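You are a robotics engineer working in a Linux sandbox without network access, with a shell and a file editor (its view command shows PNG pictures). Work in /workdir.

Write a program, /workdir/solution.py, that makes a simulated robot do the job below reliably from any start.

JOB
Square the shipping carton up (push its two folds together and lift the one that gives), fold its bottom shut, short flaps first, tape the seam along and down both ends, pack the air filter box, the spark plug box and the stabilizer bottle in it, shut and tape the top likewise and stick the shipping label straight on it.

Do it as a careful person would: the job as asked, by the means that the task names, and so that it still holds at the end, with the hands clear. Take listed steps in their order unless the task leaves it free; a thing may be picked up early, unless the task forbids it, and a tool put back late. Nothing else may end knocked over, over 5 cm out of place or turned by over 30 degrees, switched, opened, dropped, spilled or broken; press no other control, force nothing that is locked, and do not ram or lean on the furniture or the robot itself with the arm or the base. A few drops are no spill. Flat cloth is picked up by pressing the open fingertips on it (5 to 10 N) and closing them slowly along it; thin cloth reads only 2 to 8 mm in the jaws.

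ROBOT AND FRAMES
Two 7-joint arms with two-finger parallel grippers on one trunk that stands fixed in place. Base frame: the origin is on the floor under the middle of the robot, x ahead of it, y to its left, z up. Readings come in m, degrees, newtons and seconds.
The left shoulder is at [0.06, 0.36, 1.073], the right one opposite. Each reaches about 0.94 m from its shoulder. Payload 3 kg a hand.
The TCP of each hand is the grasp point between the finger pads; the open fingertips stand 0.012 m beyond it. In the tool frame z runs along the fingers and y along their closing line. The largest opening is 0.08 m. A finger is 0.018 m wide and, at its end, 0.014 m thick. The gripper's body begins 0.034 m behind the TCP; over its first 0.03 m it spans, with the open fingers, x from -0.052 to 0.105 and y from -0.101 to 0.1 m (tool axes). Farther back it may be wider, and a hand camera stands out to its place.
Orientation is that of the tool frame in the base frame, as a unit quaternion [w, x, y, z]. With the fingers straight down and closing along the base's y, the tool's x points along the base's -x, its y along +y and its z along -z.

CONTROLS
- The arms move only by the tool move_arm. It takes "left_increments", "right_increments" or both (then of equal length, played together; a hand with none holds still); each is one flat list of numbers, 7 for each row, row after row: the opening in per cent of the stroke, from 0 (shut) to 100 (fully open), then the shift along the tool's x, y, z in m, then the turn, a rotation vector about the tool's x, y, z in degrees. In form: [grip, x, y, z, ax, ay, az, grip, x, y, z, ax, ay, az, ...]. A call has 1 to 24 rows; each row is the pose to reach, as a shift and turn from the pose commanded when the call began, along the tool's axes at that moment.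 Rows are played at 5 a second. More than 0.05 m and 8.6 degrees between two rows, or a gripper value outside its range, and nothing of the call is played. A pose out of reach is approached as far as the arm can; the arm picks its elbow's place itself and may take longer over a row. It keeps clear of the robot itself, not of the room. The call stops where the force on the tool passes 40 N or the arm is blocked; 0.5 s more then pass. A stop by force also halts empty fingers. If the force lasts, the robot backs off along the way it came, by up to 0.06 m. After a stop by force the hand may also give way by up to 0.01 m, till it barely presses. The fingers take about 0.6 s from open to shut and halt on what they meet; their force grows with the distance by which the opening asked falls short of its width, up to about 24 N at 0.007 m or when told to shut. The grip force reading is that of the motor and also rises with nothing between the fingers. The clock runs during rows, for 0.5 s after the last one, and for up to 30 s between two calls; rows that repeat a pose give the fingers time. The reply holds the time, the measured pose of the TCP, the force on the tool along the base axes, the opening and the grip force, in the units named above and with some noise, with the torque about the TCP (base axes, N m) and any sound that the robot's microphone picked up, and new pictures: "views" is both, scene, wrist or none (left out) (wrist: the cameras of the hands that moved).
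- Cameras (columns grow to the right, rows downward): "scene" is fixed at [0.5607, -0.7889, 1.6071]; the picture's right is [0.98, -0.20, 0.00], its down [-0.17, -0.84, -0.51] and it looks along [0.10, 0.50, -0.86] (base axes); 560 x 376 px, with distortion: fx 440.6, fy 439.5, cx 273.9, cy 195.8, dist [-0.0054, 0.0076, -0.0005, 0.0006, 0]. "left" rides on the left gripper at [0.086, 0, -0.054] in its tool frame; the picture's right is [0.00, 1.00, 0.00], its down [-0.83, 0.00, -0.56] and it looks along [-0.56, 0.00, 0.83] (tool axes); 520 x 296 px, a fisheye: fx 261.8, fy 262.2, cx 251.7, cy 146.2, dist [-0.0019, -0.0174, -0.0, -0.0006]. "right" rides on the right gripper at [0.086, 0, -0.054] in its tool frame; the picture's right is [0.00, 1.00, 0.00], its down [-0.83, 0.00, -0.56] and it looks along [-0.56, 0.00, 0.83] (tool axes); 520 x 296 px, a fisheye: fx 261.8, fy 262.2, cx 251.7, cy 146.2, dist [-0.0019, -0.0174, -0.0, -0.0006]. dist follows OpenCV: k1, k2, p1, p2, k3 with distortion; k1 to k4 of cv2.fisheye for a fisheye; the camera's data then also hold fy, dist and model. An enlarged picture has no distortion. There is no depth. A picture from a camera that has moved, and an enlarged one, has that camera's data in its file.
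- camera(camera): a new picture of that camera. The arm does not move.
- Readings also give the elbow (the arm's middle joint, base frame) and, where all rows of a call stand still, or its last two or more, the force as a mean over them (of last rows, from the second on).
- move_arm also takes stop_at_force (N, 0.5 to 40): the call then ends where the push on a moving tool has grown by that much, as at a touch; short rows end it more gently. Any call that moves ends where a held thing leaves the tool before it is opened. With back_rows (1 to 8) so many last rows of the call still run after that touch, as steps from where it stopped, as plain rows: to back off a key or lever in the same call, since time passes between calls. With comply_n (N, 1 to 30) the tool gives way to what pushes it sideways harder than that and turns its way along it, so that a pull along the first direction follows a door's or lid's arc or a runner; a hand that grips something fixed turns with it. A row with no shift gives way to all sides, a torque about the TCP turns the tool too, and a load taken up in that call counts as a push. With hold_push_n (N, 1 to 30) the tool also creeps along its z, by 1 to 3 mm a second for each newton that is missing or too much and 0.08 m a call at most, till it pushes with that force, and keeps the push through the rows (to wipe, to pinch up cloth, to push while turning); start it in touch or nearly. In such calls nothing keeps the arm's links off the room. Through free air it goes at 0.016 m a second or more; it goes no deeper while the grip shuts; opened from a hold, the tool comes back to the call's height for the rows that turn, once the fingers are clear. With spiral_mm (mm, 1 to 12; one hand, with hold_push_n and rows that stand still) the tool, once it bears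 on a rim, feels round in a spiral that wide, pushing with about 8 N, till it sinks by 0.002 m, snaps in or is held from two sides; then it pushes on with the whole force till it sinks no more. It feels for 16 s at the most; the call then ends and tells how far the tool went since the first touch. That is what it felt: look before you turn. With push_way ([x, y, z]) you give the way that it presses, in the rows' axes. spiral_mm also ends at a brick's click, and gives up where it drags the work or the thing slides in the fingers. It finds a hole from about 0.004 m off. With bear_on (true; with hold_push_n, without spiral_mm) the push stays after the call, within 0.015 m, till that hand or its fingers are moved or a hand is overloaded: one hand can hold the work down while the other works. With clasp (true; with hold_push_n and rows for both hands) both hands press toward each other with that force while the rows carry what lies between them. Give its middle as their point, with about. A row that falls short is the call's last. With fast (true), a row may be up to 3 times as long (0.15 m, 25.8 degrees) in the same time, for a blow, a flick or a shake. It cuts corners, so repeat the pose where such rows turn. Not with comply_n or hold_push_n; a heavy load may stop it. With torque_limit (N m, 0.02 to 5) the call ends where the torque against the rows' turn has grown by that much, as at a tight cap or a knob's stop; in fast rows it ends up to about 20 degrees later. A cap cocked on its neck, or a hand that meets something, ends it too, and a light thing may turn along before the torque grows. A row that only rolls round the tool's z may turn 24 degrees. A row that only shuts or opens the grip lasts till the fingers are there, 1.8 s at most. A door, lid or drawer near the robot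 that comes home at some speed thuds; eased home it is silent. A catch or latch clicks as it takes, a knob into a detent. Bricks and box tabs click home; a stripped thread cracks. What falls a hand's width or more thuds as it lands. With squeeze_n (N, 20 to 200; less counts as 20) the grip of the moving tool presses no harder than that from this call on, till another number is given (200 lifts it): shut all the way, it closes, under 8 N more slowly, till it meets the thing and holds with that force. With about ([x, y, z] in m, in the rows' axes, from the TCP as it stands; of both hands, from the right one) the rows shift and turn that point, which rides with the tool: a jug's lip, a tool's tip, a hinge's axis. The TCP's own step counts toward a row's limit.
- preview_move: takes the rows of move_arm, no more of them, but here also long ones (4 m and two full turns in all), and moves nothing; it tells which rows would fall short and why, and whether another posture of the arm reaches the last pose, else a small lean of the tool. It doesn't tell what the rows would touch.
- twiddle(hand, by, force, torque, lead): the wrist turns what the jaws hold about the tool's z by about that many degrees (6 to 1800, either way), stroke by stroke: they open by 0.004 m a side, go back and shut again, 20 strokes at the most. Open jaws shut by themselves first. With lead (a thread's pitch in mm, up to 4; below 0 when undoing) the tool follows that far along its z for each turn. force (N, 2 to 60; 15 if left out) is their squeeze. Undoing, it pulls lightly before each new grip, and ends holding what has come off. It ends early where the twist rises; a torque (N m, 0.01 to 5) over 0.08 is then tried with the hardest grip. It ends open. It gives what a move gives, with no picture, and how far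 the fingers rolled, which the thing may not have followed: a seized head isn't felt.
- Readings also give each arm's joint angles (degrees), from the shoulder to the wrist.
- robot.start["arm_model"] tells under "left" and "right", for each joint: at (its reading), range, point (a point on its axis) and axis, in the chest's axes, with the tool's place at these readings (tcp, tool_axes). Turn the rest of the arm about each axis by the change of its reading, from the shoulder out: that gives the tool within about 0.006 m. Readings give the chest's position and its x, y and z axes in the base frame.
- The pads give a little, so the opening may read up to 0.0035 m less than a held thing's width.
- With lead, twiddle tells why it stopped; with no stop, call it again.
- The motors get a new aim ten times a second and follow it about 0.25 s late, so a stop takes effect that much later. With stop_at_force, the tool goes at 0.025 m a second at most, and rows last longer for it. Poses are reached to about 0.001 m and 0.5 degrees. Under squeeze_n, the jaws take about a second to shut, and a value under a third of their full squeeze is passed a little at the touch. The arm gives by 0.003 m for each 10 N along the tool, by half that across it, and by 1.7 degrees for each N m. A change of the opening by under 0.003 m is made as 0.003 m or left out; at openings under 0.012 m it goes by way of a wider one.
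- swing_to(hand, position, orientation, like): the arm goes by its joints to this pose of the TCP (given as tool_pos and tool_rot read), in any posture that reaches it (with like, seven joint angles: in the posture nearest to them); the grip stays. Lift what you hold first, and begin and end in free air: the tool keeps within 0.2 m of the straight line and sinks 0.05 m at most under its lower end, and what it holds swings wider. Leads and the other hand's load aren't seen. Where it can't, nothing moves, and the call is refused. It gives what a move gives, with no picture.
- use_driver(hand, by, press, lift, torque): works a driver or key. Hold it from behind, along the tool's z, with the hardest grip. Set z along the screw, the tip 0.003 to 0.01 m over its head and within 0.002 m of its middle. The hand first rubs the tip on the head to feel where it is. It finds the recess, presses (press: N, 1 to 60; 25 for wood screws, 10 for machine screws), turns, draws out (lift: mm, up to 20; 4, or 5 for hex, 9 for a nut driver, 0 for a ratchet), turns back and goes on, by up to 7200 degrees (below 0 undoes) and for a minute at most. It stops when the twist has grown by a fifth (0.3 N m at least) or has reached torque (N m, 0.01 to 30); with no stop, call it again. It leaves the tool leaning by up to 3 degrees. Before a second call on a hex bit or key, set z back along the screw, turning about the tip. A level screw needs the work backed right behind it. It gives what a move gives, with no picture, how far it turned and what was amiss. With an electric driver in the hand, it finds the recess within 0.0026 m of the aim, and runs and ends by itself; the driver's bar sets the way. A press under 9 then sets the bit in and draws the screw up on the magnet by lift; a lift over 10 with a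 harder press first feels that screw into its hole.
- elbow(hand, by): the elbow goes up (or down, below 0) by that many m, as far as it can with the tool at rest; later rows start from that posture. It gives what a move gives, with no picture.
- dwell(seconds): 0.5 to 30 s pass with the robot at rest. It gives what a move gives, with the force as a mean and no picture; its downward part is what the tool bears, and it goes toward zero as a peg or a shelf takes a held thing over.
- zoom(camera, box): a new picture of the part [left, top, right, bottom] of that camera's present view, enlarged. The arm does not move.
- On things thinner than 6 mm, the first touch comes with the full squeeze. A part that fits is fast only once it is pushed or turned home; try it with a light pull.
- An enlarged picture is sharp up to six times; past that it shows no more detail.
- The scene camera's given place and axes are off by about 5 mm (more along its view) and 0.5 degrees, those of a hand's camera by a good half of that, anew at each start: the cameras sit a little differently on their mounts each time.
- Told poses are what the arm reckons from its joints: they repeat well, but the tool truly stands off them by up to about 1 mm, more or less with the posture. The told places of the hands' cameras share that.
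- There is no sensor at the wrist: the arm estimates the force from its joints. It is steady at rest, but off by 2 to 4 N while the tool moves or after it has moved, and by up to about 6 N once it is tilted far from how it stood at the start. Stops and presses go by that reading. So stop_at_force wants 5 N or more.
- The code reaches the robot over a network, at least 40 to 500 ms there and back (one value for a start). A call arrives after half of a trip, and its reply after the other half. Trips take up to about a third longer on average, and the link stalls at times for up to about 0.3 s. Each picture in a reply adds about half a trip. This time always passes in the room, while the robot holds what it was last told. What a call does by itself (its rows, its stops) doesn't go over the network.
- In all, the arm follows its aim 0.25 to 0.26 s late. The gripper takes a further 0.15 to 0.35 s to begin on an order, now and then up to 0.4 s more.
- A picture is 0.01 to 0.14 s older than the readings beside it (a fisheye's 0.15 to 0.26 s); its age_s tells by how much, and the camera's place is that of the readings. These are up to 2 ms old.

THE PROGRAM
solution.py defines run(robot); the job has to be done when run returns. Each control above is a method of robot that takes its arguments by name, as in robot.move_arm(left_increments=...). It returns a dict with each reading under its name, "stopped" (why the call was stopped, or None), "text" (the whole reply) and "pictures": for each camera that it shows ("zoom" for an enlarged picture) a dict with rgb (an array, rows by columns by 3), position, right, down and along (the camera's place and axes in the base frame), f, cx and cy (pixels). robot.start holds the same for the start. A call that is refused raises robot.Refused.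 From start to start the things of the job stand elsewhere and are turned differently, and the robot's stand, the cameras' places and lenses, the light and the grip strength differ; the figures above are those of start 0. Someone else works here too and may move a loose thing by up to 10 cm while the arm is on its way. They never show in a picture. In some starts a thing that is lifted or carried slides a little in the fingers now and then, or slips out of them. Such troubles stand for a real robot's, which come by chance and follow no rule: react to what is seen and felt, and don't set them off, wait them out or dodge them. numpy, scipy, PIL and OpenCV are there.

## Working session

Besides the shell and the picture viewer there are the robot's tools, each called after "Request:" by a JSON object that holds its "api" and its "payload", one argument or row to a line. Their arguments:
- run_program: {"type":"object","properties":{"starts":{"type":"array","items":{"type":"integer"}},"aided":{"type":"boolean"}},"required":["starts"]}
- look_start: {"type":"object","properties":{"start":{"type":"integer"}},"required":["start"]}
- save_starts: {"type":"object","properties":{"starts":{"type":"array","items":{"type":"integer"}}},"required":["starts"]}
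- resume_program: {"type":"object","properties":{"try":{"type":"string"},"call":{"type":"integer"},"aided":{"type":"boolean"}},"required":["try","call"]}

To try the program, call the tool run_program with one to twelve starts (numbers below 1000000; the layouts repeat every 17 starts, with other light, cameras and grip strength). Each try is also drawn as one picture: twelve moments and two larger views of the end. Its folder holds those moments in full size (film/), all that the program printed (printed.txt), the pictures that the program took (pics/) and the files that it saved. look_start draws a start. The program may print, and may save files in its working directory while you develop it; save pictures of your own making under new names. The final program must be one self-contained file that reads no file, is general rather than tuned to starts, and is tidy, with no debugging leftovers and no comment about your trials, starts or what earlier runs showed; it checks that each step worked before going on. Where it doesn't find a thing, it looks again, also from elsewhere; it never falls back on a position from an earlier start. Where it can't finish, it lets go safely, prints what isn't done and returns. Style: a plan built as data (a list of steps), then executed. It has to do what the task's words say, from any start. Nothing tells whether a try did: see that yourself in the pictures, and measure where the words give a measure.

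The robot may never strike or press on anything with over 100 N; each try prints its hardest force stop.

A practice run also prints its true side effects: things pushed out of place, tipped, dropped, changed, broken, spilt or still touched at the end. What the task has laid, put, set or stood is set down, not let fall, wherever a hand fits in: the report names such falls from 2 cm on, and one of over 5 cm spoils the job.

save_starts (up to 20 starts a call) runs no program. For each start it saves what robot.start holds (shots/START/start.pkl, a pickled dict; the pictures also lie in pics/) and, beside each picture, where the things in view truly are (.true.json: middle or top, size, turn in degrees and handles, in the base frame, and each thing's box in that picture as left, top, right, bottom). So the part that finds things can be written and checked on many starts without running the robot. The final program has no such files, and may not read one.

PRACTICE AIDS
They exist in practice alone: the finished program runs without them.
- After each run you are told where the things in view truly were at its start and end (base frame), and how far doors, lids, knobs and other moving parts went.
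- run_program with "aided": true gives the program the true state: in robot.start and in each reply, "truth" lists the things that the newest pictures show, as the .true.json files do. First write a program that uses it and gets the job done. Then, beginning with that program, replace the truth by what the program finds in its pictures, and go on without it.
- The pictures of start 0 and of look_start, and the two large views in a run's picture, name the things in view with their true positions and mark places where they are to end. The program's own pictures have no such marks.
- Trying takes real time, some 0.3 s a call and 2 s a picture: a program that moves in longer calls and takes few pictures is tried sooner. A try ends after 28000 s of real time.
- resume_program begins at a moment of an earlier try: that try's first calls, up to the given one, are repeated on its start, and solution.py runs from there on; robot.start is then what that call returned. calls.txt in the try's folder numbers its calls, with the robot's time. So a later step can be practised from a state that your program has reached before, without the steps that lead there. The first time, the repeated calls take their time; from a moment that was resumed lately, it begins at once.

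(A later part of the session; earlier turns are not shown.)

View /workdir/v/a.png

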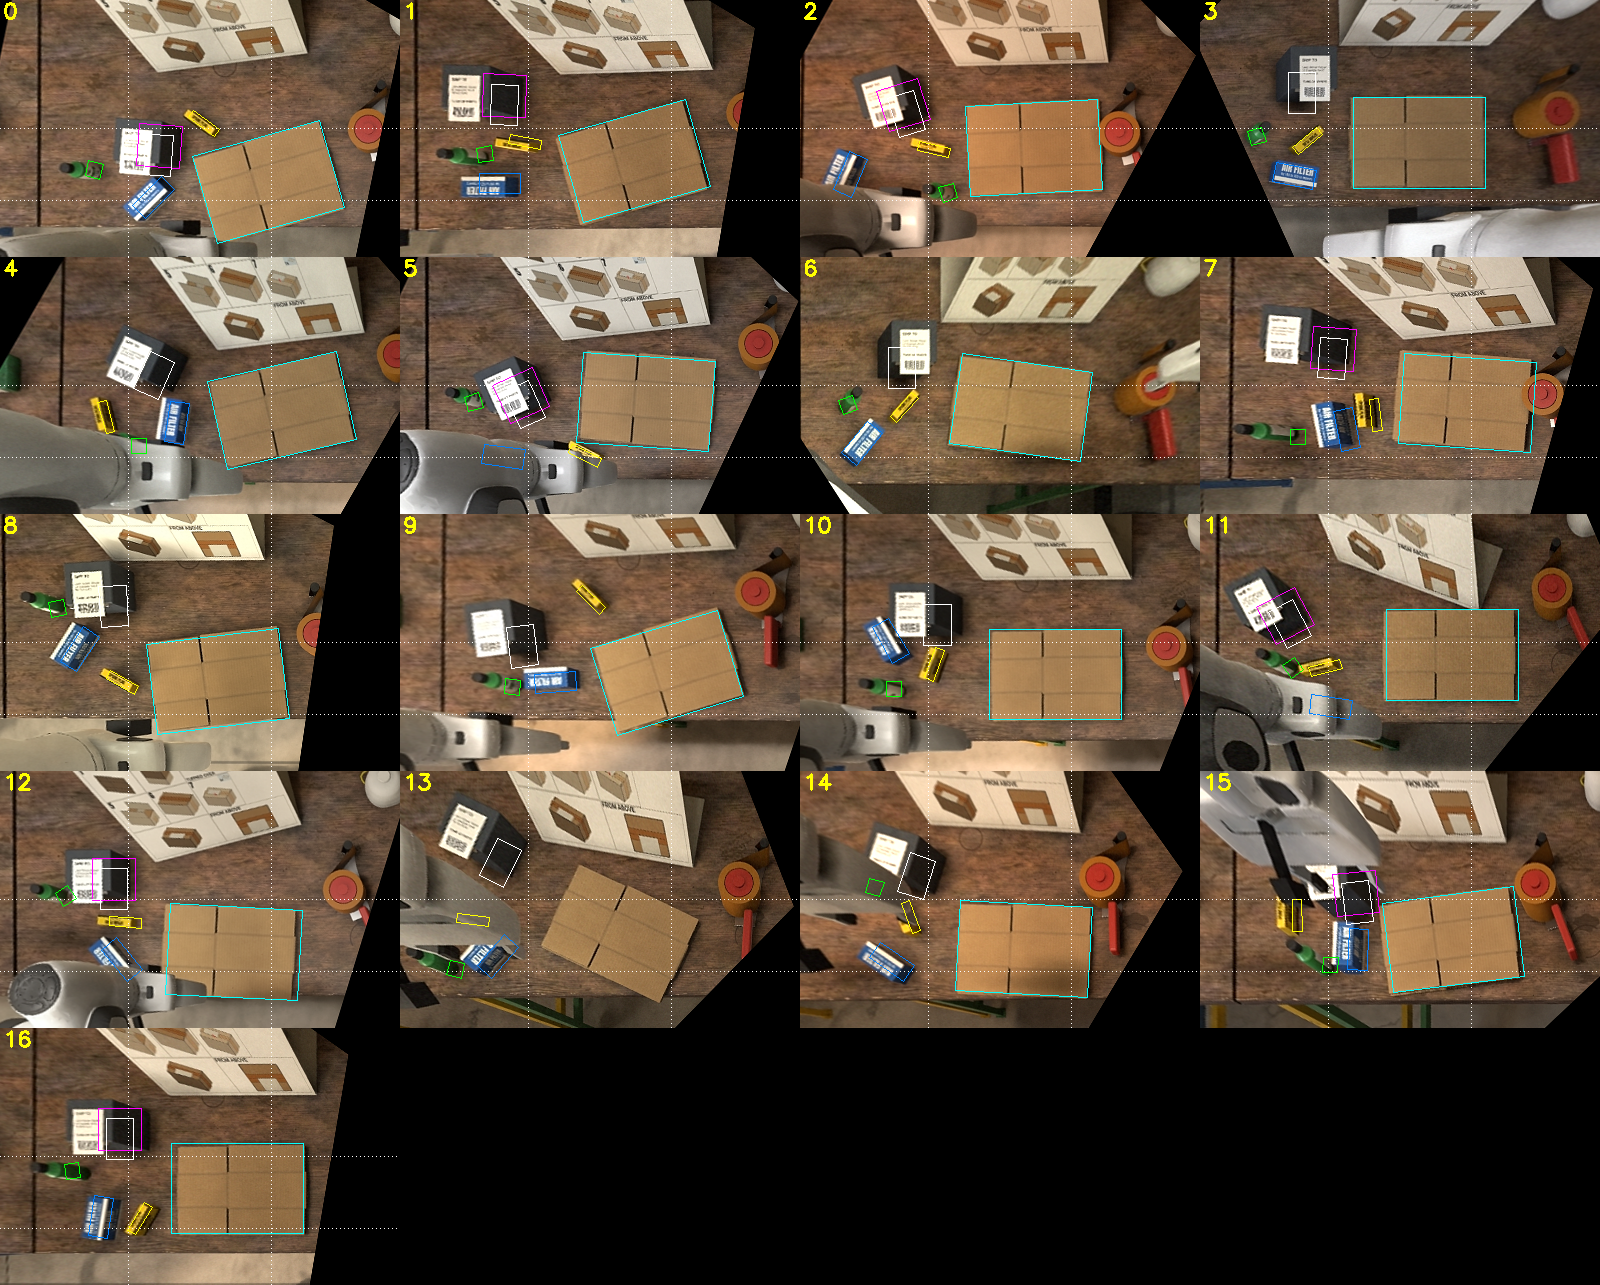

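```bash
cd /workdir; ls runs/017_start14 runs/061_start14; for r in 017 055 059 060 061; do f=$(ls runs/${r}_*/*.py 2>/dev/null | head -1); echo "== $r $f"; done; cat runs/017_start14/printed.txt | head -60
```

```text
runs/017_start14:
calls.txt
film
film.png
pics
printed.txt
solution.py

runs/061_start14:
calls.txt
film
film.png
pics
printed.txt
solution.py
== 017 runs/017_start14/solution.py
== 055 runs/055_start14/solution.py
== 059 runs/059_start14/solution.py
== 060 runs/060_start14/solution.py
== 061 runs/061_start14/solution.py
left away t=30.7 | l [0.6749 0.0031 0.9314] e1/0 F[ 1.6  1.5 -0.2] g48.0 | r [ 0.6574 -0.3647  0.9042] e7/0 F[ 1.  -1.1 11. ] g47.9
    bbf=0 btf=0 bw=89 fbf=0 lbf=0 ltf=0 lw=91 rbf=-0 rtf=-0 rw=91 [0.662, -0.245, 0.742] -93.0 0 bw [0.662, -0.243, 0.895]
100 t=32.5 | l [0.6752 0.0018 0.9317] e2/0 F[ 1.2  1.3 -0.4] g48.0 | r [ 0.6589 -0.338   0.9024] e7/0 F[ 0.9  1.  12.4] g47.9
    bbf=0 btf=0 bw=79 fbf=0 lbf=0 ltf=0 lw=101 rbf=-0 rtf=-0 rw=101 [0.662, -0.245, 0.742] -93.0 0 bw [0.663, -0.216, 0.893]
110 t=34.3 | l [0.6753 0.0019 0.9317] e2/0 F[ 1.2  1.3 -0.3] g48.0 | r [ 0.6605 -0.3113  0.8951] e7/0 F[ 2.9  3.2 10.4] g47.9
    bbf=0 btf=0 bw=68 fbf=0 lbf=0 ltf=0 lw=112 rbf=-0 rtf=-0 rw=112 [0.662, -0.245, 0.742] -93.0 0 bw [0.664, -0.19, 0.885]
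120 t=36.1 | l [0.6753 0.0019 0.9317] e2/0 F[ 1.2  1.3 -0.3] g48.0 | r [ 0.6617 -0.2869  0.8834] e7/0 F[ 1.7  4.4 10.2] g48.0
    bbf=0 btf=0 bw=58 fbf=0 lbf=0 ltf=0 lw=122 rbf=-0 rtf=-0 rw=122 [0.662, -0.245, 0.742] -93.0 0 bw [0.666, -0.166, 0.873]
130 t=37.9 | l [0.6754 0.0017 0.9316] e2/0 F[ 0.9  1.4 -0.2] g48.0 | r [ 0.6616 -0.2678  0.8633] e1/0 F[ 0.5 -0.2  1.7] g48.0
    bbf=0 btf=0 bw=45 fbf=0 lbf=0 ltf=0 lw=135 rbf=-0 rtf=-0 rw=135 [0.661, -0.252, 0.742] -93.0 0 bw [0.666, -0.147, 0.852]
140 t=39.7 | l [0.6748 0.0018 0.9321] e2/0 F[ 0.8  1.5 -0.2] g48.0 | r [ 0.667  -0.2545  0.8624] e20/0 F[-0.3 -8.3 33. ] g48.0
    bbf=0 btf=0 bw=45 fbf=0 lbf=0 ltf=0 lw=135 rbf=-0 rtf=-0 rw=135 [0.664, -0.239, 0.742] -93.0 0 bw [0.669, -0.133, 0.851]
150 t=40.6 | l [0.6755 0.0027 0.9319] e1/0 F[1.4 1.6 0.9] g48.0 | r [ 0.6682 -0.2538  0.8629] e0/0 F[-0.4  0.   4.4] g48.0 STOP stopped in row 2 (right hand): the force on the tool passed its limit at 52 N (the readings are from after the stop); the commanded pose is now the measured one
    bbf=0 btf=0 bw=45 fbf=0 lbf=0 ltf=0 lw=135 rbf=-0 rtf=-0 rw=135 [0.664, -0.238, 0.742] -92.0 0 bw [0.669, -0.132, 0.851]
130 t=42.4 | l [0.6753 0.0019 0.9317] e2/0 F[0.8 1.6 1.5] g48.0 | r [ 0.6586 -0.2983  0.8822] e1/0 F[1.1 2.  2.1] g47.9
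    bbf=0 btf=0 bw=57 fbf=0 lbf=0 ltf=0 lw=123 rbf=-0 rtf=-0 rw=123 [0.656, -0.257, 0.742] -92.0 0 bw [0.659, -0.176, 0.871]
110 t=44.2 | l [0.6753 0.0017 0.9317] e2/0 F[0.5 1.8 2.1] g48.0 | r [ 0.6559 -0.3439  0.9082] e2/0 F[0.4 1.4 1. ] g48.0
    bbf=0 btf=0 bw=81 fbf=0 lbf=0 ltf=0 lw=99 rbf=-0 rtf=-0 rw=99 [0.655, -0.257, 0.742] -92.0 0 bw [0.656, -0.233, 0.894]
90 t=46.0 | l [0.6753 0.0018 0.9316] e2/0 F[0.6 1.8 2.1] g48.0 | r [ 0.653  -0.3943  0.9165] e2/0 F[0.3 0.3 0.6] g48.0
    bbf=0 btf=0 bw=93 fbf=0 lbf=0 ltf=0 lw=87 rbf=-0 rtf=-0 rw=87 [0.655, -0.257, 0.742] -92.0 0 bw [0.655, -0.264, 0.895]
70 t=47.8 | l [0.6753 0.0018 0.9317] e2/0 F[0.6 1.8 2.1] g48.0 | r [ 0.6505 -0.446   0.9078] e2/0 F[ 0.5  1.1 -0.6] g48.0
    bbf=0 btf=0 bw=93 fbf=0 lbf=0 ltf=0 lw=87 rbf=-0 rtf=-0 rw=87 [0.655, -0.257, 0.742] -92.0 0 bw [0.655, -0.264, 0.895]
free t=50.3 | l [0.6753 0.0018 0.9317] e2/0 F[0.6 1.8 2. ] g48.0 | r [ 0.6475 -0.4956  0.988 ] e2/0 F[-0.4  1.4  0.4] g48.0
    bbf=0 btf=0 bw=93 fbf=0 lbf=0 ltf=0 lw=87 rbf=-0 rw=87 [0.655, -0.257, 0.742] -92.0 0 bw [0.655, -0.264, 0.895]
later t=60.9 | l [0.6753 0.0019 0.9317] e2/0 F[0.6 1.8 1.9] g48.0 | r [ 0.6475 -0.4955  0.9879] e2/0 F[-0.4  1.3  0.4] g48.0
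    bbf=0 btf=0 bw=93 fbf=0 lbf=0 ltf=0 lw=87 rbf=-0 rw=87 [0.655, -0.257, 0.742] -92.0 0 bw [0.655, -0.264, 0.895]
```

```bash
cd /workdir; for r in 016 017 026 045 046; do echo "== $r"; awk '/^def run/,0' runs/${r}_*/solution.py; done
```

```text
== 016
def run(robot):
    b=Bot(robot); b.grip['right']=0; sc=loadpic('/workdir/runs/013_start16/pics/000_scene')
    z=rot(Z,60)@X; t=np.cross(Z,z); O=np.array([0.76,-0.43,0.752])
    def gun(s,h,be):
        u=-Z*np.cos(np.radians(be))+t*np.sin(np.radians(be)); R=aim(z,-u); return (O+s*t+(h+0.0123)*Z-R@np.array([-0.184,-0.0375,0]),R,0)
    def rep(tag):
        b.show(tag); print('    tq',b.tq('right'),'Ft',round(b.force('right')@t,1),[l for l in b.last['text'].split('\n') if ':' not in l or 'sound' in l])
    RL=aim([0.35,-0.25,-1],[-1,0.5,0])
    b.move(left=[([0.60,-0.05,0.9],RL,0),([0.62,-0.14,0.775],RL)],step=0.03,hold=2)
    b.move(left=([0.62,-0.14,0.755],RL),step=0.005,hold=2); b.show()
    for be,d in((-30,1),(-55,1),(30,1),(0,-1)):
        s0=0 if d>0 else 0.06
        b.move(right=[gun(s0,0.04,be),gun(s0,0.01,be)],step=0.03,hold=2); rep(('pre',be))
        b.move(right=gun(s0,-0.008,be),step=0.004,hold=4); rep('press')
        b.move(right=gun(s0+0.06*d,-0.008,be),step=0.005,hold=2); rep('roll')
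        b.move(right=gun(s0+0.08*d,0.05,be),step=0.008,hold=2); rep('lift');b.look(O+0.03*t,0.1,sc)
== 017
def run(robot):
    b=Bot(robot)
    a=rot(Z,-93)@X; n=np.cross(Z,a); C=np.array([0.665,-0.193,0.74]); A=C-0.11*a; F=C+0.26*a; B=C+0.11*a
    RR=lambda l: rot(n,-l*np.sign(np.cross(n,-Z)@a))@aim(-Z,-a)
    RL=lambda l: rot(n,l*np.sign(np.cross(n,-Z)@a))@aim(-Z,a)
    E=np.array([0.009,0,0.0123])
    def at(p,R): return (p-R@E,R,60)
    R=RR(12)
    def cfg(t,s=0.05,r0=0.15):
        r=np.radians(t); w=a*np.cos(r)+Z*np.sin(r)
        return at(B+s*a+0.0035*Z+r0*w-0.006*Z,R)
    b.cmd['right']=cfg(90)[:2]; b.grip={'left':60,'right':60}
    p,RLq=b.cmd['left']
    b.move(left=[(p-0.03*a+0.02*Z,RLq),(p-0.12*a+0.15*Z,RL(40))],step=0.03,views='scene'); b.rep('left away')
    for t in(100,110,120,130,140,150):
        b.move(right=cfg(t),step=0.008,hold=2,views='scene'); b.rep(t)
    for t in(130,110,90,70):
        p,_,_=cfg(t); b.move(right=(p+0.02*Z+0.03*a,R),step=0.015,hold=2,views='scene'); b.rep(t)
    b.move(right=(p+0.1*Z+0.08*a,R),step=0.015,hold=2,views='scene'); b.rep('free')
    b.dwell(10); b.cam('scene'); b.rep('later')
== 026
def run(robot):
    b=Bot(robot); b.grip={'left':60,'right':60}
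    a=rot(Z,-92)@X; n=np.cross(Z,a); c=np.array([0.655,-0.260,0.815]); M0=np.column_stack([a,Z,-n])
    b.move(left=([0.62,-0.02,1.03],aim([0,-1,-1],Z)),right=([0.64,-0.48,1.05],aim([0,1,-1],Z)))
    do_tip(b,c,M0,c,np.array([0,0.02,0]),-48,p=13)
== 045
def run(robot):
    b=Bot(robot); b.grip={'left':100,'right':100}
    c=np.array([0.702,-0.25,0.8665]); M0=np.column_stack([X,-Y,-Z]); M1=rot(Y,90)@M0
    c1=np.array([0.67,-0.25,0.853]); pa=cpath(c,M0,c1,M1,n=14)
    (PL,RL),(PR,RR)=clasp(c,Y,-0.055*X+0.012*Z,rot(Y,-40)@Z,sq=0.005)
    L=held(pa,PL,RL,50); R=held(pa,PR,RR,50)
    b.move(left=[sh(L[0],0.04*Y+0.14*Z),sh(L[0],0.02*Y)],right=[sh(R[0],-0.04*Y+0.14*Z),sh(R[0],-0.02*Y)],hold=1); b.show('pre'); print(b.q('left'),b.q('right'))
    b.move(left=L[0],right=R[0],step=0.006,hold=2,views='both'); b.rep('clasp')
    b.move(left=L[1],right=R[1],step=0.006,hold=2,views='both'); b.rep('lift')
    b.move(left=L[2:9],right=R[2:9],step=0.01,turn=4,hold=0,views='both'); b.rep('half')
    b.move(left=L[9:],right=R[9:],step=0.006,turn=4,hold=2,views='both'); b.rep('down'); print(b.q('left'),b.q('right'))
    b.move(left=[sh(L[-1],0.02*Y),sh(L[-1],0.08*Y+0.05*Z)],right=[sh(R[-1],-0.02*Y),sh(R[-1],-0.15*Y+0.1*Z)],step=0.02,hold=1,views='both'); b.rep('free')
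    b.move(right=(np.array([0.5,-0.55,1.1]),DOWN,100))
    p=35; z=X*cs(p)[0]-Z*cs(p)[1]; Rp=aim(z,Z); P=c1+[-0.1265+0.013,0.0767,0.06]
    M2=rot(Z,90)@rot(Y,90)@M1; pb=cpath(c1,M1,np.array([0.66,-0.25,0.79]),M2,n=14); W=held(pb,P,Rp,0)
    b.move(left=[(P+[-0.08,0.12,0.08],rot(Z,-45)@Rp,60),(P-0.05*z,Rp,60)],hold=2,views='wrist'); b.brief('left'); print(b.q('left'))
    b.move(left=(P,Rp,60),step=0.02,hold=1); b.move(left=(P,Rp,0),hold=4,views='both'); b.rep('pinch')
    for k in(1,5,9,13):
        b.move(left=W[k:k+4],step=0.02,turn=5,hold=1,views='both'); b.rep(k)
    b.move(left=[(W[-1][0],W[-1][1],50)]*3+[(W[-1][0]-0.06*W[-1][1][:,2],W[-1][1],50)],hold=2,views='both'); b.rep('free'); print(b.q('left'))
== 046
def run(robot):
    b=Bot(robot); b.grip={'left':50,'right':100}
    M0=np.column_stack([X,-Y,-Z]); M1=rot(Y,90)@M0; c1=np.array([0.671,-0.25,0.853])
    p=35; z=X*cs(p)[0]-Z*cs(p)[1]; Rp=aim(z,Z); P=c1+[-0.1265+0.013,0.0767,0.06]
    M2=rot(Z,90)@rot(Y,90)@M1; pb=cpath(c1,M1,np.array([0.66,-0.25,0.79]),M2,n=14); W=held(pb,P,Rp,0)
    b.move(left=(b.cmd['left'][0]+[-0.05,0.1,0.1],None,60))
    b.swing('left',P+[-0.07,0.08,0.10],Rp,like=[50,38,0,100,-80,40,-60]); b.show('swing'); print(b.q('left'))
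    b.move(left=(P-0.05*z,Rp,60),hold=2,views='wrist'); b.brief('left'); print(b.q('left'))
    b.move(left=(P,Rp,60),step=0.02,hold=1); b.move(left=(P,Rp,0),hold=4,views='both'); b.rep('pinch')
    for k in(1,5,9,13):
        b.move(left=W[k:k+4],step=0.02,turn=5,hold=1,views='both'); b.rep(k)
    b.move(left=[(W[-1][0],W[-1][1],50)]*3+[(W[-1][0]-0.06*W[-1][1][:,2],W[-1][1],50)],hold=2,views='both'); b.rep('free'); print(b.q('left'))
```

```bash
cd /workdir; for r in 055 056 059 060 061 062 064 067; do echo "== $r"; awk '/^def run/,0' runs/${r}_*/solution.py; done
```

```text
== 055
def run(robot):
    g=Rig(robot); K=Carton([0.67,-0.26,0.7922],level(0),(-43,-43,-47,-47),(90,)*4)
    fixed=[Box(np.array([0.889,0.025,0.7775]),level(-108),np.array([.06,.06,.04]))]
    B=K.bulk()+fixed
    g.travel('left',Pose(np.array([0.5,0.42,1.05]),DOWN,100),B)
    def pick(h,P):
        g.travel(h,shifted(P,0.06*Z),B,[P,shifted(P,0.15*Z)]); g.move(**{h:P}); g.set_grip(0,h); show(g,'gripped'); g.move(**{h:shifted(gripping(P,0),0.06*Z)})
        g.load[h]=slab((-.06,.06,-.03,.03,.06),(-.06,.06,-.03,.03,0),.03)
    def pack(P,gr):
        g.travel('right',shifted(P,0.18*Z),B,[P]); g.move(right=shifted(P,0.02*Z)); show(g,'over','right')
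        g.move(right=P,step=0.005,stop_at_force=6); show(g,'down'); g.set_grip(gr,'right'); g.load['right']=np.zeros((0,3))
        g.move(right=shifted(g.told['right'],0.18*Z)); show(g,'packed','right'); goods()
    pick('right',box_grasp([0.626,0.103,0.772],235,16,95))
    pack(drop(K,-Y,0.008,-0.025,0.793,18,-20),82)
    pick('right',box_grasp([0.751,0.049,0.766],20,16,70))
    pack(drop(K,-Y,0.008,0.038,0.793,18,25),50)
    g.travel('right',Pose(np.array([0.55,-0.4,1.05]),DOWN,100),B)
    P=Pose(np.array([0.834,0.151,0.810]),aim(-blend(Z,-X,20),-X),80); pick('left',P)
    P=Pose(np.array([0.62,0.08,0.8095]),P.R,0); g.travel('left',shifted(P,0.03*Z),B); g.move(left=P,step=0.008); g.set_grip(80,'left'); g.load['left']=np.zeros((0,3))
    g.move(left=shifted(g.told['left'],0.06*Z)); g.travel('left',Pose(np.array([0.5,0.42,1.05]),DOWN,100),B)
    pick('right',Pose(np.array([0.62,0.08,0.810]),aim(-blend(Z,-heading(20),16),heading(20)),70))
    pack(drop(K,-Y,0.004,0.01,0.816,16,0),60)
    K=true_carton(K.flaps,K.far_flaps); B=K.bulk()+fixed
    def W(h,ths,gr):
        k,cam=(3,-X) if h=='left' else (2,X)
        return [edge_pinch(K,k,t,cam,gr,0.06) for t in ths]
    for h in('right','left'): g.travel(h,backed(W(h,[-47],50)[0],0.05),B,W(h,[-47,10],0))
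    g.move(**{h:W(h,[-47],50) for h in HANDS}); g.set_grip(0,*HANDS); show(g,'pinched','scene')
    g.move(**{h:W(h,np.linspace(-47,0,8),0) for h in HANDS},turn=5,hold=5); show(g,'raised','scene')
    g.move(**{h:W(h,[-8,-15],0) for h in HANDS},turn=5); g.set_grip(50,*HANDS); show(g,'open','scene')
    g.move(**{h:backed(g.told[h],0.06) for h in HANDS}); show(g,'free','right')
== 056
def run(robot):
    g=Rig(robot); K=Carton([0.67,-0.26,0.7922],level(0),(-43,-43,-47,-47),(90,)*4)
    def W(ths,gr): return dict(left=[edge_pinch(K,3,t,gr,-0.06,20) for t in ths],right=[edge_pinch(K,2,t,gr,0.06,0) for t in ths])
    w=W([-47,5],50); both(g,K,{h:[backed(w[h][0],0.045)]+w[h] for h in HANDS})
    g.move(**W([-47],50)); g.set_grip(0,*HANDS); show(g,'pinched','scene')
    g.move(**W(np.linspace(-47,-10,6),0),turn=5); show(g,'-10','scene')
    g.move(**W([4],0),turn=5,hold=5); show(g,'raised','scene')
    g.move(**W([-12],0),turn=5); g.set_grip(50,*HANDS); show(g,'open','scene')
    g.move(**{h:backed(g.told[h],0.05) for h in HANDS}); show(g,'free','right')
    K=see(g,(-43,-43,TRUTH['back top flap']['now'],TRUTH['front top flap']['now']))
    turn(g,K,2,np.array([0.66,-0.25,0]),-90)
    K=see(g,K.flaps); print(K.c,K.yaw)
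    def S(ths): return {h:[shifted(pushing(K,k,t,np.interp(t,[0,60,135],[.062,.05,.04]),np.interp(t,[-45,0,135],[62,45,25]),-K.n),-0.015*K.n) for t in ths] for k,h in enumerate(HANDS)}
    w=S([-50,0,60,128]); both(g,K,{h:[shifted(w[h][0],0.03*K.outward(k))]+w[h] for k,h in enumerate(HANDS)})
    g.move(**S([-50,-35,-20]),step=0.01); show(g,'-20','right')
    g.move(**S([-10,0,15]),step=0.01); show(g,'15','right')
    g.move(**S(np.linspace(30,128,9)),step=0.01); show(g,'128','right'); g.dwell(12)
    w=S([115,100,80,60,30]); g.move(**{h:w[h]+[shifted(w[h][-1],0.04*Z+0.03*K.outward(k))] for k,h in enumerate(HANDS)}); show(g,'free','right')
    K=see(g,(78,78,TRUTH['back top flap']['now'],TRUTH['front top flap']['now'])); print(K.c,K.yaw,K.flaps)
    t0=K.flaps[2:].mean()
    def E(*L): return dict(left=[shifted(end_pinch(K,3,-K.a,t,r,30,gr),-o*K.a) for t,r,gr,o in L],right=[shifted(end_pinch(K,2,K.a,t,r,30,gr),o*K.a) for t,r,gr,o in L])
    both(g,K,E((t0,0.04,45,0.045),(t0,0.0025,45,0),(42,0.0025,45,0)))
    g.move(**E((t0,0.03,45,0),(t0,0.0025,45,0)),step=0.01); g.set_grip(0,*HANDS); show(g,'low','right')
    g.move(**E(*[(t,0.0025,0,0) for t in np.linspace(t0,43,6)]),turn=4); show(g,'43','right'); g.dwell(12)
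    g.move(**E((32,0.0025,0,0),(23,0.0025,0,0)),turn=4); g.set_grip(40,*HANDS)
    g.move(**E((23,0.03,40,0),(23,0.04,40,0.05))); show(g,'free','right')
    K=see(g,(82,82,21,21)); turn(g,K,3,np.array([0.68,-0.25,0]),0); K=see(g,K.flaps)
    def L(ths): return {h:[pushing(K,k,t,np.interp(t,[0,76],[.06,.05]),np.interp(t,[0,76],[50,40]),K.outward(k)) for t in ths] for k,h in((3,'left'),(2,'right'))}
    both(g,K,L([0,40,76]))
    for t in(20,27,34,45,60,76): g.move(**L([t]),step=0.006); show(g,t)
    g.dwell(5); w=L([60,40,25]); g.move(**{h:w[h]+[shifted(w[h][-1],0.04*Z+0.04*K.outward(k))] for k,h in((3,'left'),(2,'right'))}); show(g,'free','right'); goods()
== 059
def run(robot):
    g=Rig(robot)
    K=Carton([0.66,-0.2485,0.7922],level(-90),(-43,-43,-14,-17),(90,)*4)
    def S(ths): return {h:[shifted(pushing(K,k,t,np.interp(t,[0,60,135],[.062,.05,.04]),np.interp(t,[-45,0,135],[62,45,25]),-K.n),-0.015*K.n) for t in ths] for k,h in enumerate(HANDS)}
    g.move(**S([135]),step=0.01)
    for t in(140,144,148):
        g.move(**S([t]),step=0.005); show(g,t,'right')
    g.dwell(15)
    w=S([135,115,100,80,60,30]); g.move(**{h:w[h]+[shifted(w[h][-1],0.04*Z+0.03*K.outward(k))] for k,h in enumerate(HANDS)}); show(g,'free','right'); goods()
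    K=see(g,(80,80,-14,-17)); turn(g,K,2,np.array([0.68,-0.25,0]),0); K=see(g,K.flaps)
    def L(ths): return {h:[pushing(K,k,t,np.interp(t,[0,76],[.06,.05]),np.interp(t,[-30,0,76],[55,50,40]),K.outward(k)) for t in ths] for k,h in((3,'left'),(2,'right'))}
    both(g,K,L([-28,0,40,84]))
    g.move(**L([-15,0,12]),step=0.01)
    for t in(20,27,34,41,50,65,84):
        g.move(**L([t]),step=0.006); show(g,t,'right')
        if abs(g.force('left')[1])>24: return
    g.dwell(8); w=L([60,40,25]); g.move(**{h:w[h]+[shifted(w[h][-1],0.04*Z+0.04*K.outward(k))] for k,h in((3,'left'),(2,'right'))}); show(g,'free','right'); goods()
== 060
def run(robot):
    g=Rig(robot)
    K=Carton([0.6775,-0.2525,0.7922],level(0),(88,88,45,45),(90,)*4)
    go,G=np.array([0.801,-0.516,0.769]),level(-15)
    P=gun_hand(go,G,70)
    tape=[rolling(K,-0.14,0.03,-10),rolling(K,-0.14,-0.045,-10),rolling(K,-0.114,0.005,-10),rolling(K,0.1,0.005,-15),rolling(K,0.13,0.005,-45),rolling(K,0.125,-0.05,-60),rolling(K,0.125,-0.05,-38)]
    g.travel('right',backed(P,0.08),K.bulk()+fixed+gun_boxes(go,G),[P]); show(g,'over','right')
    g.move(right=P); g.set_grip(0,'right'); show(g,'grip'); g.load['right']=gun_load()
    g.move(right=shifted(g.told['right'],0.06*Z),step=0.012); show(g,'lift','right')
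    W=[straddling(K,th,h,p) for th,h,p in[(30,.04,0),(40,.04,0),(50,.036,0),(60,.03,0),(75,.022,0),(90,.018,0),(90,.018,0.008)]]
    g.travel('left',shifted(W[0],0.02*Z),K.bulk()+fixed,W+[holding_down(K,-0.02,0)]); show(g,'left')
    g.move(left=W,step=0.006); show(g,'straddle','left')
    K=K.folded(LONG,90)
    g.travel('right',tape[0],K.bulk()+fixed,tape); show(g,'gun','right')
    g.move(right=rolling(K,-0.14,-0.04,-10),hold=2); f0=g.force('right'); show(g,'ready','right')
    for s in(-0.126,-0.123,-0.120,-0.117,-0.114,-0.111):
        g.move(right=rolling(K,s,-0.045,-10),step=0.003,hold=2); brief(g,s,f0)
        if (g.force('right')-f0)[0]>5: break
    for s_,h in((s,-0.037),(s,-0.022),(s,-0.01),(-0.114,0.0),(-0.108,0.005),(-0.100,0.007),(-0.08,0.006),(-0.04,0.006),(0.0,0.006)):
        g.move(right=rolling(K,s_,h,-10),step=0.004,hold=2); brief(g,(s_,h),f0)
    show(g,'mid','left')
    H=holding_down(K,-0.02,-0.02)
    g.move(left=[shifted(W[-1],0.03*Z),gripping(shifted(W[-1],0.04*Z+0.07*Y),100),shifted(H,0.04*Z+0.06*Y),H]); show(g,'H','left')
    g.move(left=holding_down(K,-0.02,0.014),step=0.005,hold=2); show(g,'held')
    for w,tag in((pressing(K,0.06,0,-10,Z,8),60),(pressing(K,0.1,0,-15,Z,7),100),(pressing(K,0.107,0,-15,Z,6),107),(rolling(K,0.118,0.010,-25),'a'),(rolling(K,0.129,0.006,-45),'b'),(rolling(K,0.131,-0.014,-60),'c'),
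                 *[(pressing(K,0.1133,h,be,-X,N),(h,be,N)) for h,be,N in((-.014,-60,0),(-.014,-60,4),(-.03,-60,5),(-.05,-60,5),(-.05,-52,3),(-.05,-46,3),(-.05,-42,3),(-.05,-38,3),(-.05,-34,3))]):
        g.move(right=w,step=0.006,turn=3,hold=2); brief(g,tag,f0)
    g.move(right=[rolling(K,0.15,-0.04,-45),rolling(K,0.15,0.04,-45)]); show(g,'off','left')
    g.move(left=[H,shifted(H,0.1*Z+0.1*Y)])
    g.travel('right',shifted(gripping(P,0),0.04*Z),K.bulk()+fixed); g.move(right=shifted(gripping(P,0),0.001*Z),step=0.008); g.set_grip(70,'right'); g.load['right']=np.zeros((0,3)); g.move(right=backed(P,0.08))
    g.travel('right',Pose(np.array([0.55,-0.25,1.05]),DOWN,100),K.bulk()+fixed); show(g,'end','right'); print(FRESH.get('red tape gun'))
    g.travel('left',Pose(np.array([0.72,0.07,0.98]),DOWN,100),K.bulk()+fixed); show(g,'end','left'); g.call('camera',camera='scene')
== 061
def run(robot):
    g=Rig(robot)
    K=Carton([0.6775,-0.2525,0.7922],level(0),(88,88,90,90),(90,)*4)
    go,G=np.array([0.801,-0.516,0.769]),level(-15)
    P=gun_hand(go,G,70); g.load['right']=gun_load()
    g.told['right']=rolling(K,0.131,-0.014,-60); g.told['left']=holding_down(K,-0.02,0.014); H=holding_down(K,-0.02,-0.02)
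    g.move(right=rolling(K,0.133,-0.028,-60),step=0.006,hold=3); f0=g.force('right'); brief(g,'air',0)
    for s in np.arange(0.1295,0.118,-0.0015):
        g.move(right=rolling(K,s,-0.028,-60),hold=3); brief(g,round(s,4),f0)
        if (g.force('right')-f0)[0]<-4.5: break
    for h,be in((-.036,-60),(-.044,-60),(-.052,-60),(-.052,-52),(-.052,-46),(-.052,-42),(-.052,-38),(-.052,-34)):
        g.move(right=rolling(K,s,h,be),step=0.004,turn=3,hold=2); brief(g,(h,be),f0)
        if 'snap' in g.heard: break
    g.move(right=[rolling(K,0.15,-0.04,-45),rolling(K,0.15,0.04,-45)]); show(g,'off','left')
    g.move(left=[H,shifted(H,0.1*Z+0.1*Y)])
    g.travel('right',shifted(gripping(P,0),0.04*Z),K.bulk()+fixed); g.move(right=shifted(gripping(P,0),0.001*Z),step=0.008); g.set_grip(70,'right'); g.load['right']=np.zeros((0,3)); g.move(right=backed(P,0.08)); show(g,'gun','right'); print(FRESH.get('red tape gun'))
    g.travel('right',Pose(np.array([0.48,-0.25,0.98]),rot(Y,-15)@DOWN,100),K.bulk()+fixed); show(g,'end','right')
    g.travel('right',Pose(np.array([0.72,0.08,0.93]),level(-18)@DOWN,100),K.bulk()+fixed) if 0 else None
    g.travel('left',Pose(np.array([0.70,0.09,0.86]),level(-18)@rot(Y,-35)@DOWN,100),K.bulk()+fixed); show(g,'end','left'); g.call('zoom',camera='left',box=[170,60,350,240]); g.call('camera',camera='scene')
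== 062
def run(robot):
    g=Rig(robot)
    K=Carton([0.677,-0.2525,0.7922],level(0),(90,)*4,(90,)*4)
    c,d=np.array([0.865,0.033,0.815]),heading(-18)
    g.travel('right',Pose(np.array([0.45,-0.5,1.08]),DOWN,100),K.bulk()+fixed)
    P=lp(c,d,32,-1,40,0.008)
    g.travel('left',shifted(P,-0.05*d+0.01*Z),K.bulk()+fixed,[P]); show(g,'pre','left')
    g.move(left=[shifted(P,-0.03*d),P],step=0.008); lab(g,'in'); g.call('camera',camera='left')
    g.set_grip(0,'left'); lab(g,'shut'); g.call('camera',camera='left'); P=gripping(P,0)
    for k in(0.01,0.025,0.05):
        g.move(left=shifted(P,k*Z-0.5*k*d),step=0.005); lab(g,k)
    g.move(left=shifted(P,0.1*Z-0.1*d),step=0.01); g.call('zoom',camera='scene',box=[150,30,360,170]); show(g,'up','left'); print(FRESH.get('shipping label'))
== 064
def run(robot):
    g=Rig(robot); g.told['left']=gripping(g.told['left'],0)
    K=Carton([0.677,-0.2525,0.7922],level(0),(90,)*4,(90,)*4)
    E=K.c+OUTER[2]*Z+0.033*K.n+0.045*K.a
    def lay(back,h,p,grip=0,up=0): 
        R=aim(blend(K.a,-Z,p),-K.n); return Pose(E-back*K.a+h*Z,R,grip)
    g.travel('right',lookpose(np.array([0.69,-0.42,0.91]),E-0.04*K.a),K.bulk()+fixed)
    g.load['left']=np.array([[x,0,0.11] for x in(-.04,.04)])
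    g.travel('left',lay(0.077,0.10,32),K.bulk()+fixed,[lay(0.097,0.021,46)]); lab(g,'over'); show(g)
    for b,h,p in((0.077,0.07,32),(0.088,0.052,34),(0.096,0.036,40),(0.097,0.026,46),(0.097,0.022,46)):
        g.move(left=lay(b,h,p),step=0.005,turn=3,hold=2); lab(g,h)
    g.dwell(1)
    P=g.told['left']; up=P.R[:,1]*np.sign(P.R[2,1])
    g.move(left=gripping(shifted(P,0.003*up),10),hold=5); lab(g,'open')
    for k in(0.01,0.02,0.035,0.06):
        g.move(left=gripping(shifted(P,0.003*up-k*blend(K.a,-Z,20)),10),step=0.005,hold=2); lab(g,k)
    g.move(left=shifted(g.told['left'],0.06*Z-0.03*X)); lab(g,'away'); g.call('camera',camera='left')
== 067
def run(robot):
    g=Rig(robot)
    K=Carton([0.677,-0.2525,0.7922],level(0),(90,)*4,(90,)*4)
    g.travel('left',Pose(np.array([0.5,0.2,1.08]),DOWN,100),K.bulk()+fixed)
    L=np.array([0.668,-0.219,0.8454+0.0123])
    pr=lambda s,h,d=0: Pose(L+s*X+h*Z+d*Y,DOWN,25)
    g.travel('right',pr(0.038,0.02),K.bulk()+fixed); lab(g,'over')
    for h in(0.002,0,-0.002,-0.004): g.move(right=pr(0.038,h),step=0.004,hold=3); lab(g,h)
    g.move(right=[pr(0.038,0.01),pr(-0.038,0.01),pr(-0.038,0.001)],step=0.01,hold=2); lab(g,'near')
    g.move(right=pr(-0.038,-0.0015),step=0.003,hold=2); lab(g,'light')
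    for d in(0.004,0.008,0.012): g.move(right=pr(-0.038,-0.0015,d),step=0.002,hold=2); lab(g,d)
    g.move(right=pr(-0.038,0.08)); lab(g,'end')
```

```bash
cd /workdir; grep -n "0\.51\|0\.52\|gun" runs/039_*/solution.py | tail -8; grep -n "0\.51\|0\.52" runs/031_*/solution.py runs/032_*/solution.py runs/044_*/solution.py| tail -8; grep -h "red tape gun" runs/0[34]*_start14/printed.txt | cut -c1-200 | head; awk '/^def run/,0' runs/015_*/solution.py | head -30; grep -l "0.0033" runs/01*/solution.py
```

```text
6:    G=rot(Z,1); g0=np.array([0.797,-0.508,0.769]); gr=gun_grasp(0,w=0.004); P,R=g0+G@gr[0],G@gr[1]
9:    b.move(right=(P+0.03*Z,R,0),step=0.01,hold=1); b.show('lift'); print(b.fresh.get('red tape gun'))
16:    g=lambda s,h,be,d=0: gun_pose(top+s*t+h*Z+d*n,t,be,gr)
19:    b.move(right=[g(-0.14,0.05,-10),g(-0.14,-0.045,-10)],step=0.02,hold=2,views='both'); b.rep('ready'); print(b.fresh.get('red tape gun'),b.q('right'))
{'name': 'red tape gun', 'centre': [0.797, -0.506, 0.799], 'size': [0.307, 0.125, 0.058], 'yaw': 1.0, 'tilt': 0, 'foot_top_z': [0.77, 0.828], 'handles': [[0.704, -0.525, 0.799]]}
{'name': 'red tape gun', 'centre': [0.646, -0.471, 1.011], 'size': [0.307, 0.125, 0.058], 'yaw': 88.0, 'tilt': 90, 'foot_top_z': [0.853, 1.17], 'handles': [[0.647, -0.463, 1.106]]}
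{'name': 'red tape gun', 'centre': [0.797, -0.507, 0.798], 'size': [0.307, 0.125, 0.058], 'yaw': 1.0, 'tilt': 1, 'foot_top_z': [0.767, 0.828], 'handles': [[0.704, -0.525, 0.799]]}
{'name': 'red tape gun', 'centre': [0.87, -0.25, 1.022], 'size': [0.307, 0.125, 0.058], 'yaw': -2.0, 'tilt': 90, 'foot_top_z': [0.86, 1.184], 'handles': [[0.837, -0.249, 1.111]]} [-14.8  64.6  15.9  4
{'name': 'red tape gun', 'centre': [0.801, -0.509, 0.769], 'size': [0.307, 0.125, 0.058], 'yaw': 1.0, 'tilt': 0, 'foot_top_z': [0.74, 0.798], 'handles': [[0.708, -0.527, 0.769]]}
def run(robot):
    b=Bot(robot); b.grip['right']=0; sc=loadpic('/workdir/runs/013_start16/pics/000_scene')
    z=rot(Z,45)@X; t=np.cross(Z,z); O=np.array([0.74,-0.44,0.753])
    def gun(s,h,be):
        u=-Z*np.cos(np.radians(be))+t*np.sin(np.radians(be)); R=aim(z,-u); return (O+s*t+(h+0.0123)*Z-R@np.array([-0.184,-0.0375,0]),R,0)
    def rep(tag):
        b.show(tag); print('    tq',b.tq('right'),'Ft',round(b.force('right')@t,1),[l for l in b.last['text'].split('\n') if ':' not in l or 'sound' in l])
    b.move(right=[gun(0,0.04,0),gun(0,0.01,0)],step=0.03,hold=2); rep('pre')
    b.move(right=gun(0,-0.012,0),step=0.004,hold=6); rep('press')
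    b.move(right=gun(0.06,-0.012,0),step=0.005,hold=2); rep('roll')
    b.move(right=gun(0.07,0.04,0),step=0.005,hold=2); rep('lift');b.look(O+0.03*t,0.08,sc)
    z=rot(Z,80)@X; t=np.cross(Z,z); O=np.array([0.71,-0.20,0.750])
    b.move(right=[gun(0,0.04,0),gun(0,0.01,0)],step=0.03,hold=2); rep('pre')
    b.move(right=gun(0,-0.012,0),step=0.004,hold=6); rep('press')
    b.move(right=gun(0.06,-0.012,0),step=0.005,hold=2); rep('roll')
    b.move(right=gun(0.07,0.04,0),step=0.005,hold=2); rep('lift');b.look(O+0.03*t,0.08,sc); b.lookat('left',O+0.03*t,0.1)
runs/011_start14/solution.py
```

```bash
cd /workdir; awk '/^def run/,0' runs/011_*/solution.py; cat runs/011_*/printed.txt | cut -c1-230 | head -50
```

```text
def run(robot):
    b=Bot(robot)
    a=rot(Z,-93)@X; n=np.cross(Z,a); C=np.array([0.665,-0.193,0.74]); A=C-0.11*a; F=C+0.26*a; B=C+0.11*a
    RR=lambda l: rot(n,-l*np.sign(np.cross(n,-Z)@a))@aim(-Z,-a)
    RL=lambda l: rot(n,l*np.sign(np.cross(n,-Z)@a))@aim(-Z,a)
    E=np.array([0.009,0,0.0123])
    def at(p,R): return (p-R@E,R,60)
    L=RL(8); R=RR(12); hl,hr=0.0030,0.0088
    b.cmd={'left':at(A+0.015*a+hl*Z,L)[:2],'right':at(F-0.015*a+(hr+0.03)*Z,R)[:2]}
    def cfg(t,l,h,s,back=0):
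        r=np.radians(t); w=a*np.cos(r)+Z*np.sin(r); o=-a*np.sin(r)+Z*np.cos(r); k=(h-0.0035)/np.sin(r)
        pl=A+s*a+0.0035*Z+k*w+0.0033*o+0.003*a
        pr=B+s*a+0.0035*Z+0.15*w-0.002*a+(0.002*a-0.006*Z if t>50 else 0)+back*a
        return at(pl,RL(l)),at(pr,R)
    seq=[(20,10,0.004,0),(26,15,0.0055,0),(32,22,0.0075,0.005),(40,30,0.010,0.01),(48,38,0.013,0.02),(56,45,0.016,0.03),(64,52,0.024,0.04),(72,58,0.032,0.05),(80,64,0.04,0.05),(90,70,0.045,0.05)]
    W=[cfg(*s) for s in seq]
    b.move(left=[w[0] for w in W[:5]],right=[w[1] for w in W[:5]],step=0.008,hold=2,views='scene'); b.rep(48)
    b.move(left=[w[0] for w in W[5:]],right=[w[1] for w in W[5:]],step=0.008,hold=2,views='scene'); b.rep(90)
    b.move(right=cfg(*seq[-1],back=0.12)[1],step=0.008,hold=5,views='scene'); b.rep('free')
48 t=24.8 | l [ 0.6717 -0.094   0.7591] e4/0 F[0.1 6.6 0.4] g48.0 | r [ 0.6533 -0.4359  0.868 ] e5/0 F[ 1.  -4.2  3.8] g48.0
    bbf=0 btf=0 bw=127 fbf=0 lbf=0 ltf=0 lw=53 rbf=-0 bw [0.657, -0.315, 0.866]
90 t=28.5 | l [ 0.6698 -0.1166  0.7819] e2/0 F[1.2 4.1 1.9] g48.0 | r [ 0.6575 -0.3653  0.9042] e7/0 F[ 0.8 -2.  11.3] g47.9
    bbf=0 btf=0 bw=90 fbf=0 lbf=0 ltf=0 lw=90 rbf=-0 rtf=-0 rw=90 [0.662, -0.245, 0.742] -93.0 0 bw [0.662, -0.244, 0.895]
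free t=33.1 | l [ 0.6695 -0.1177  0.781 ] e1/0 F[0.5 1.3 1.4] g48.0 | r [ 0.6502 -0.4835  0.8976] e1/0 F[1.8 0.9 0.3] g48.0
    bbf=0 btf=0 bw=144 fbf=0 lbf=0 ltf=0 lw=36 rbf=-0 bw [0.656, -0.35, 0.834]
```

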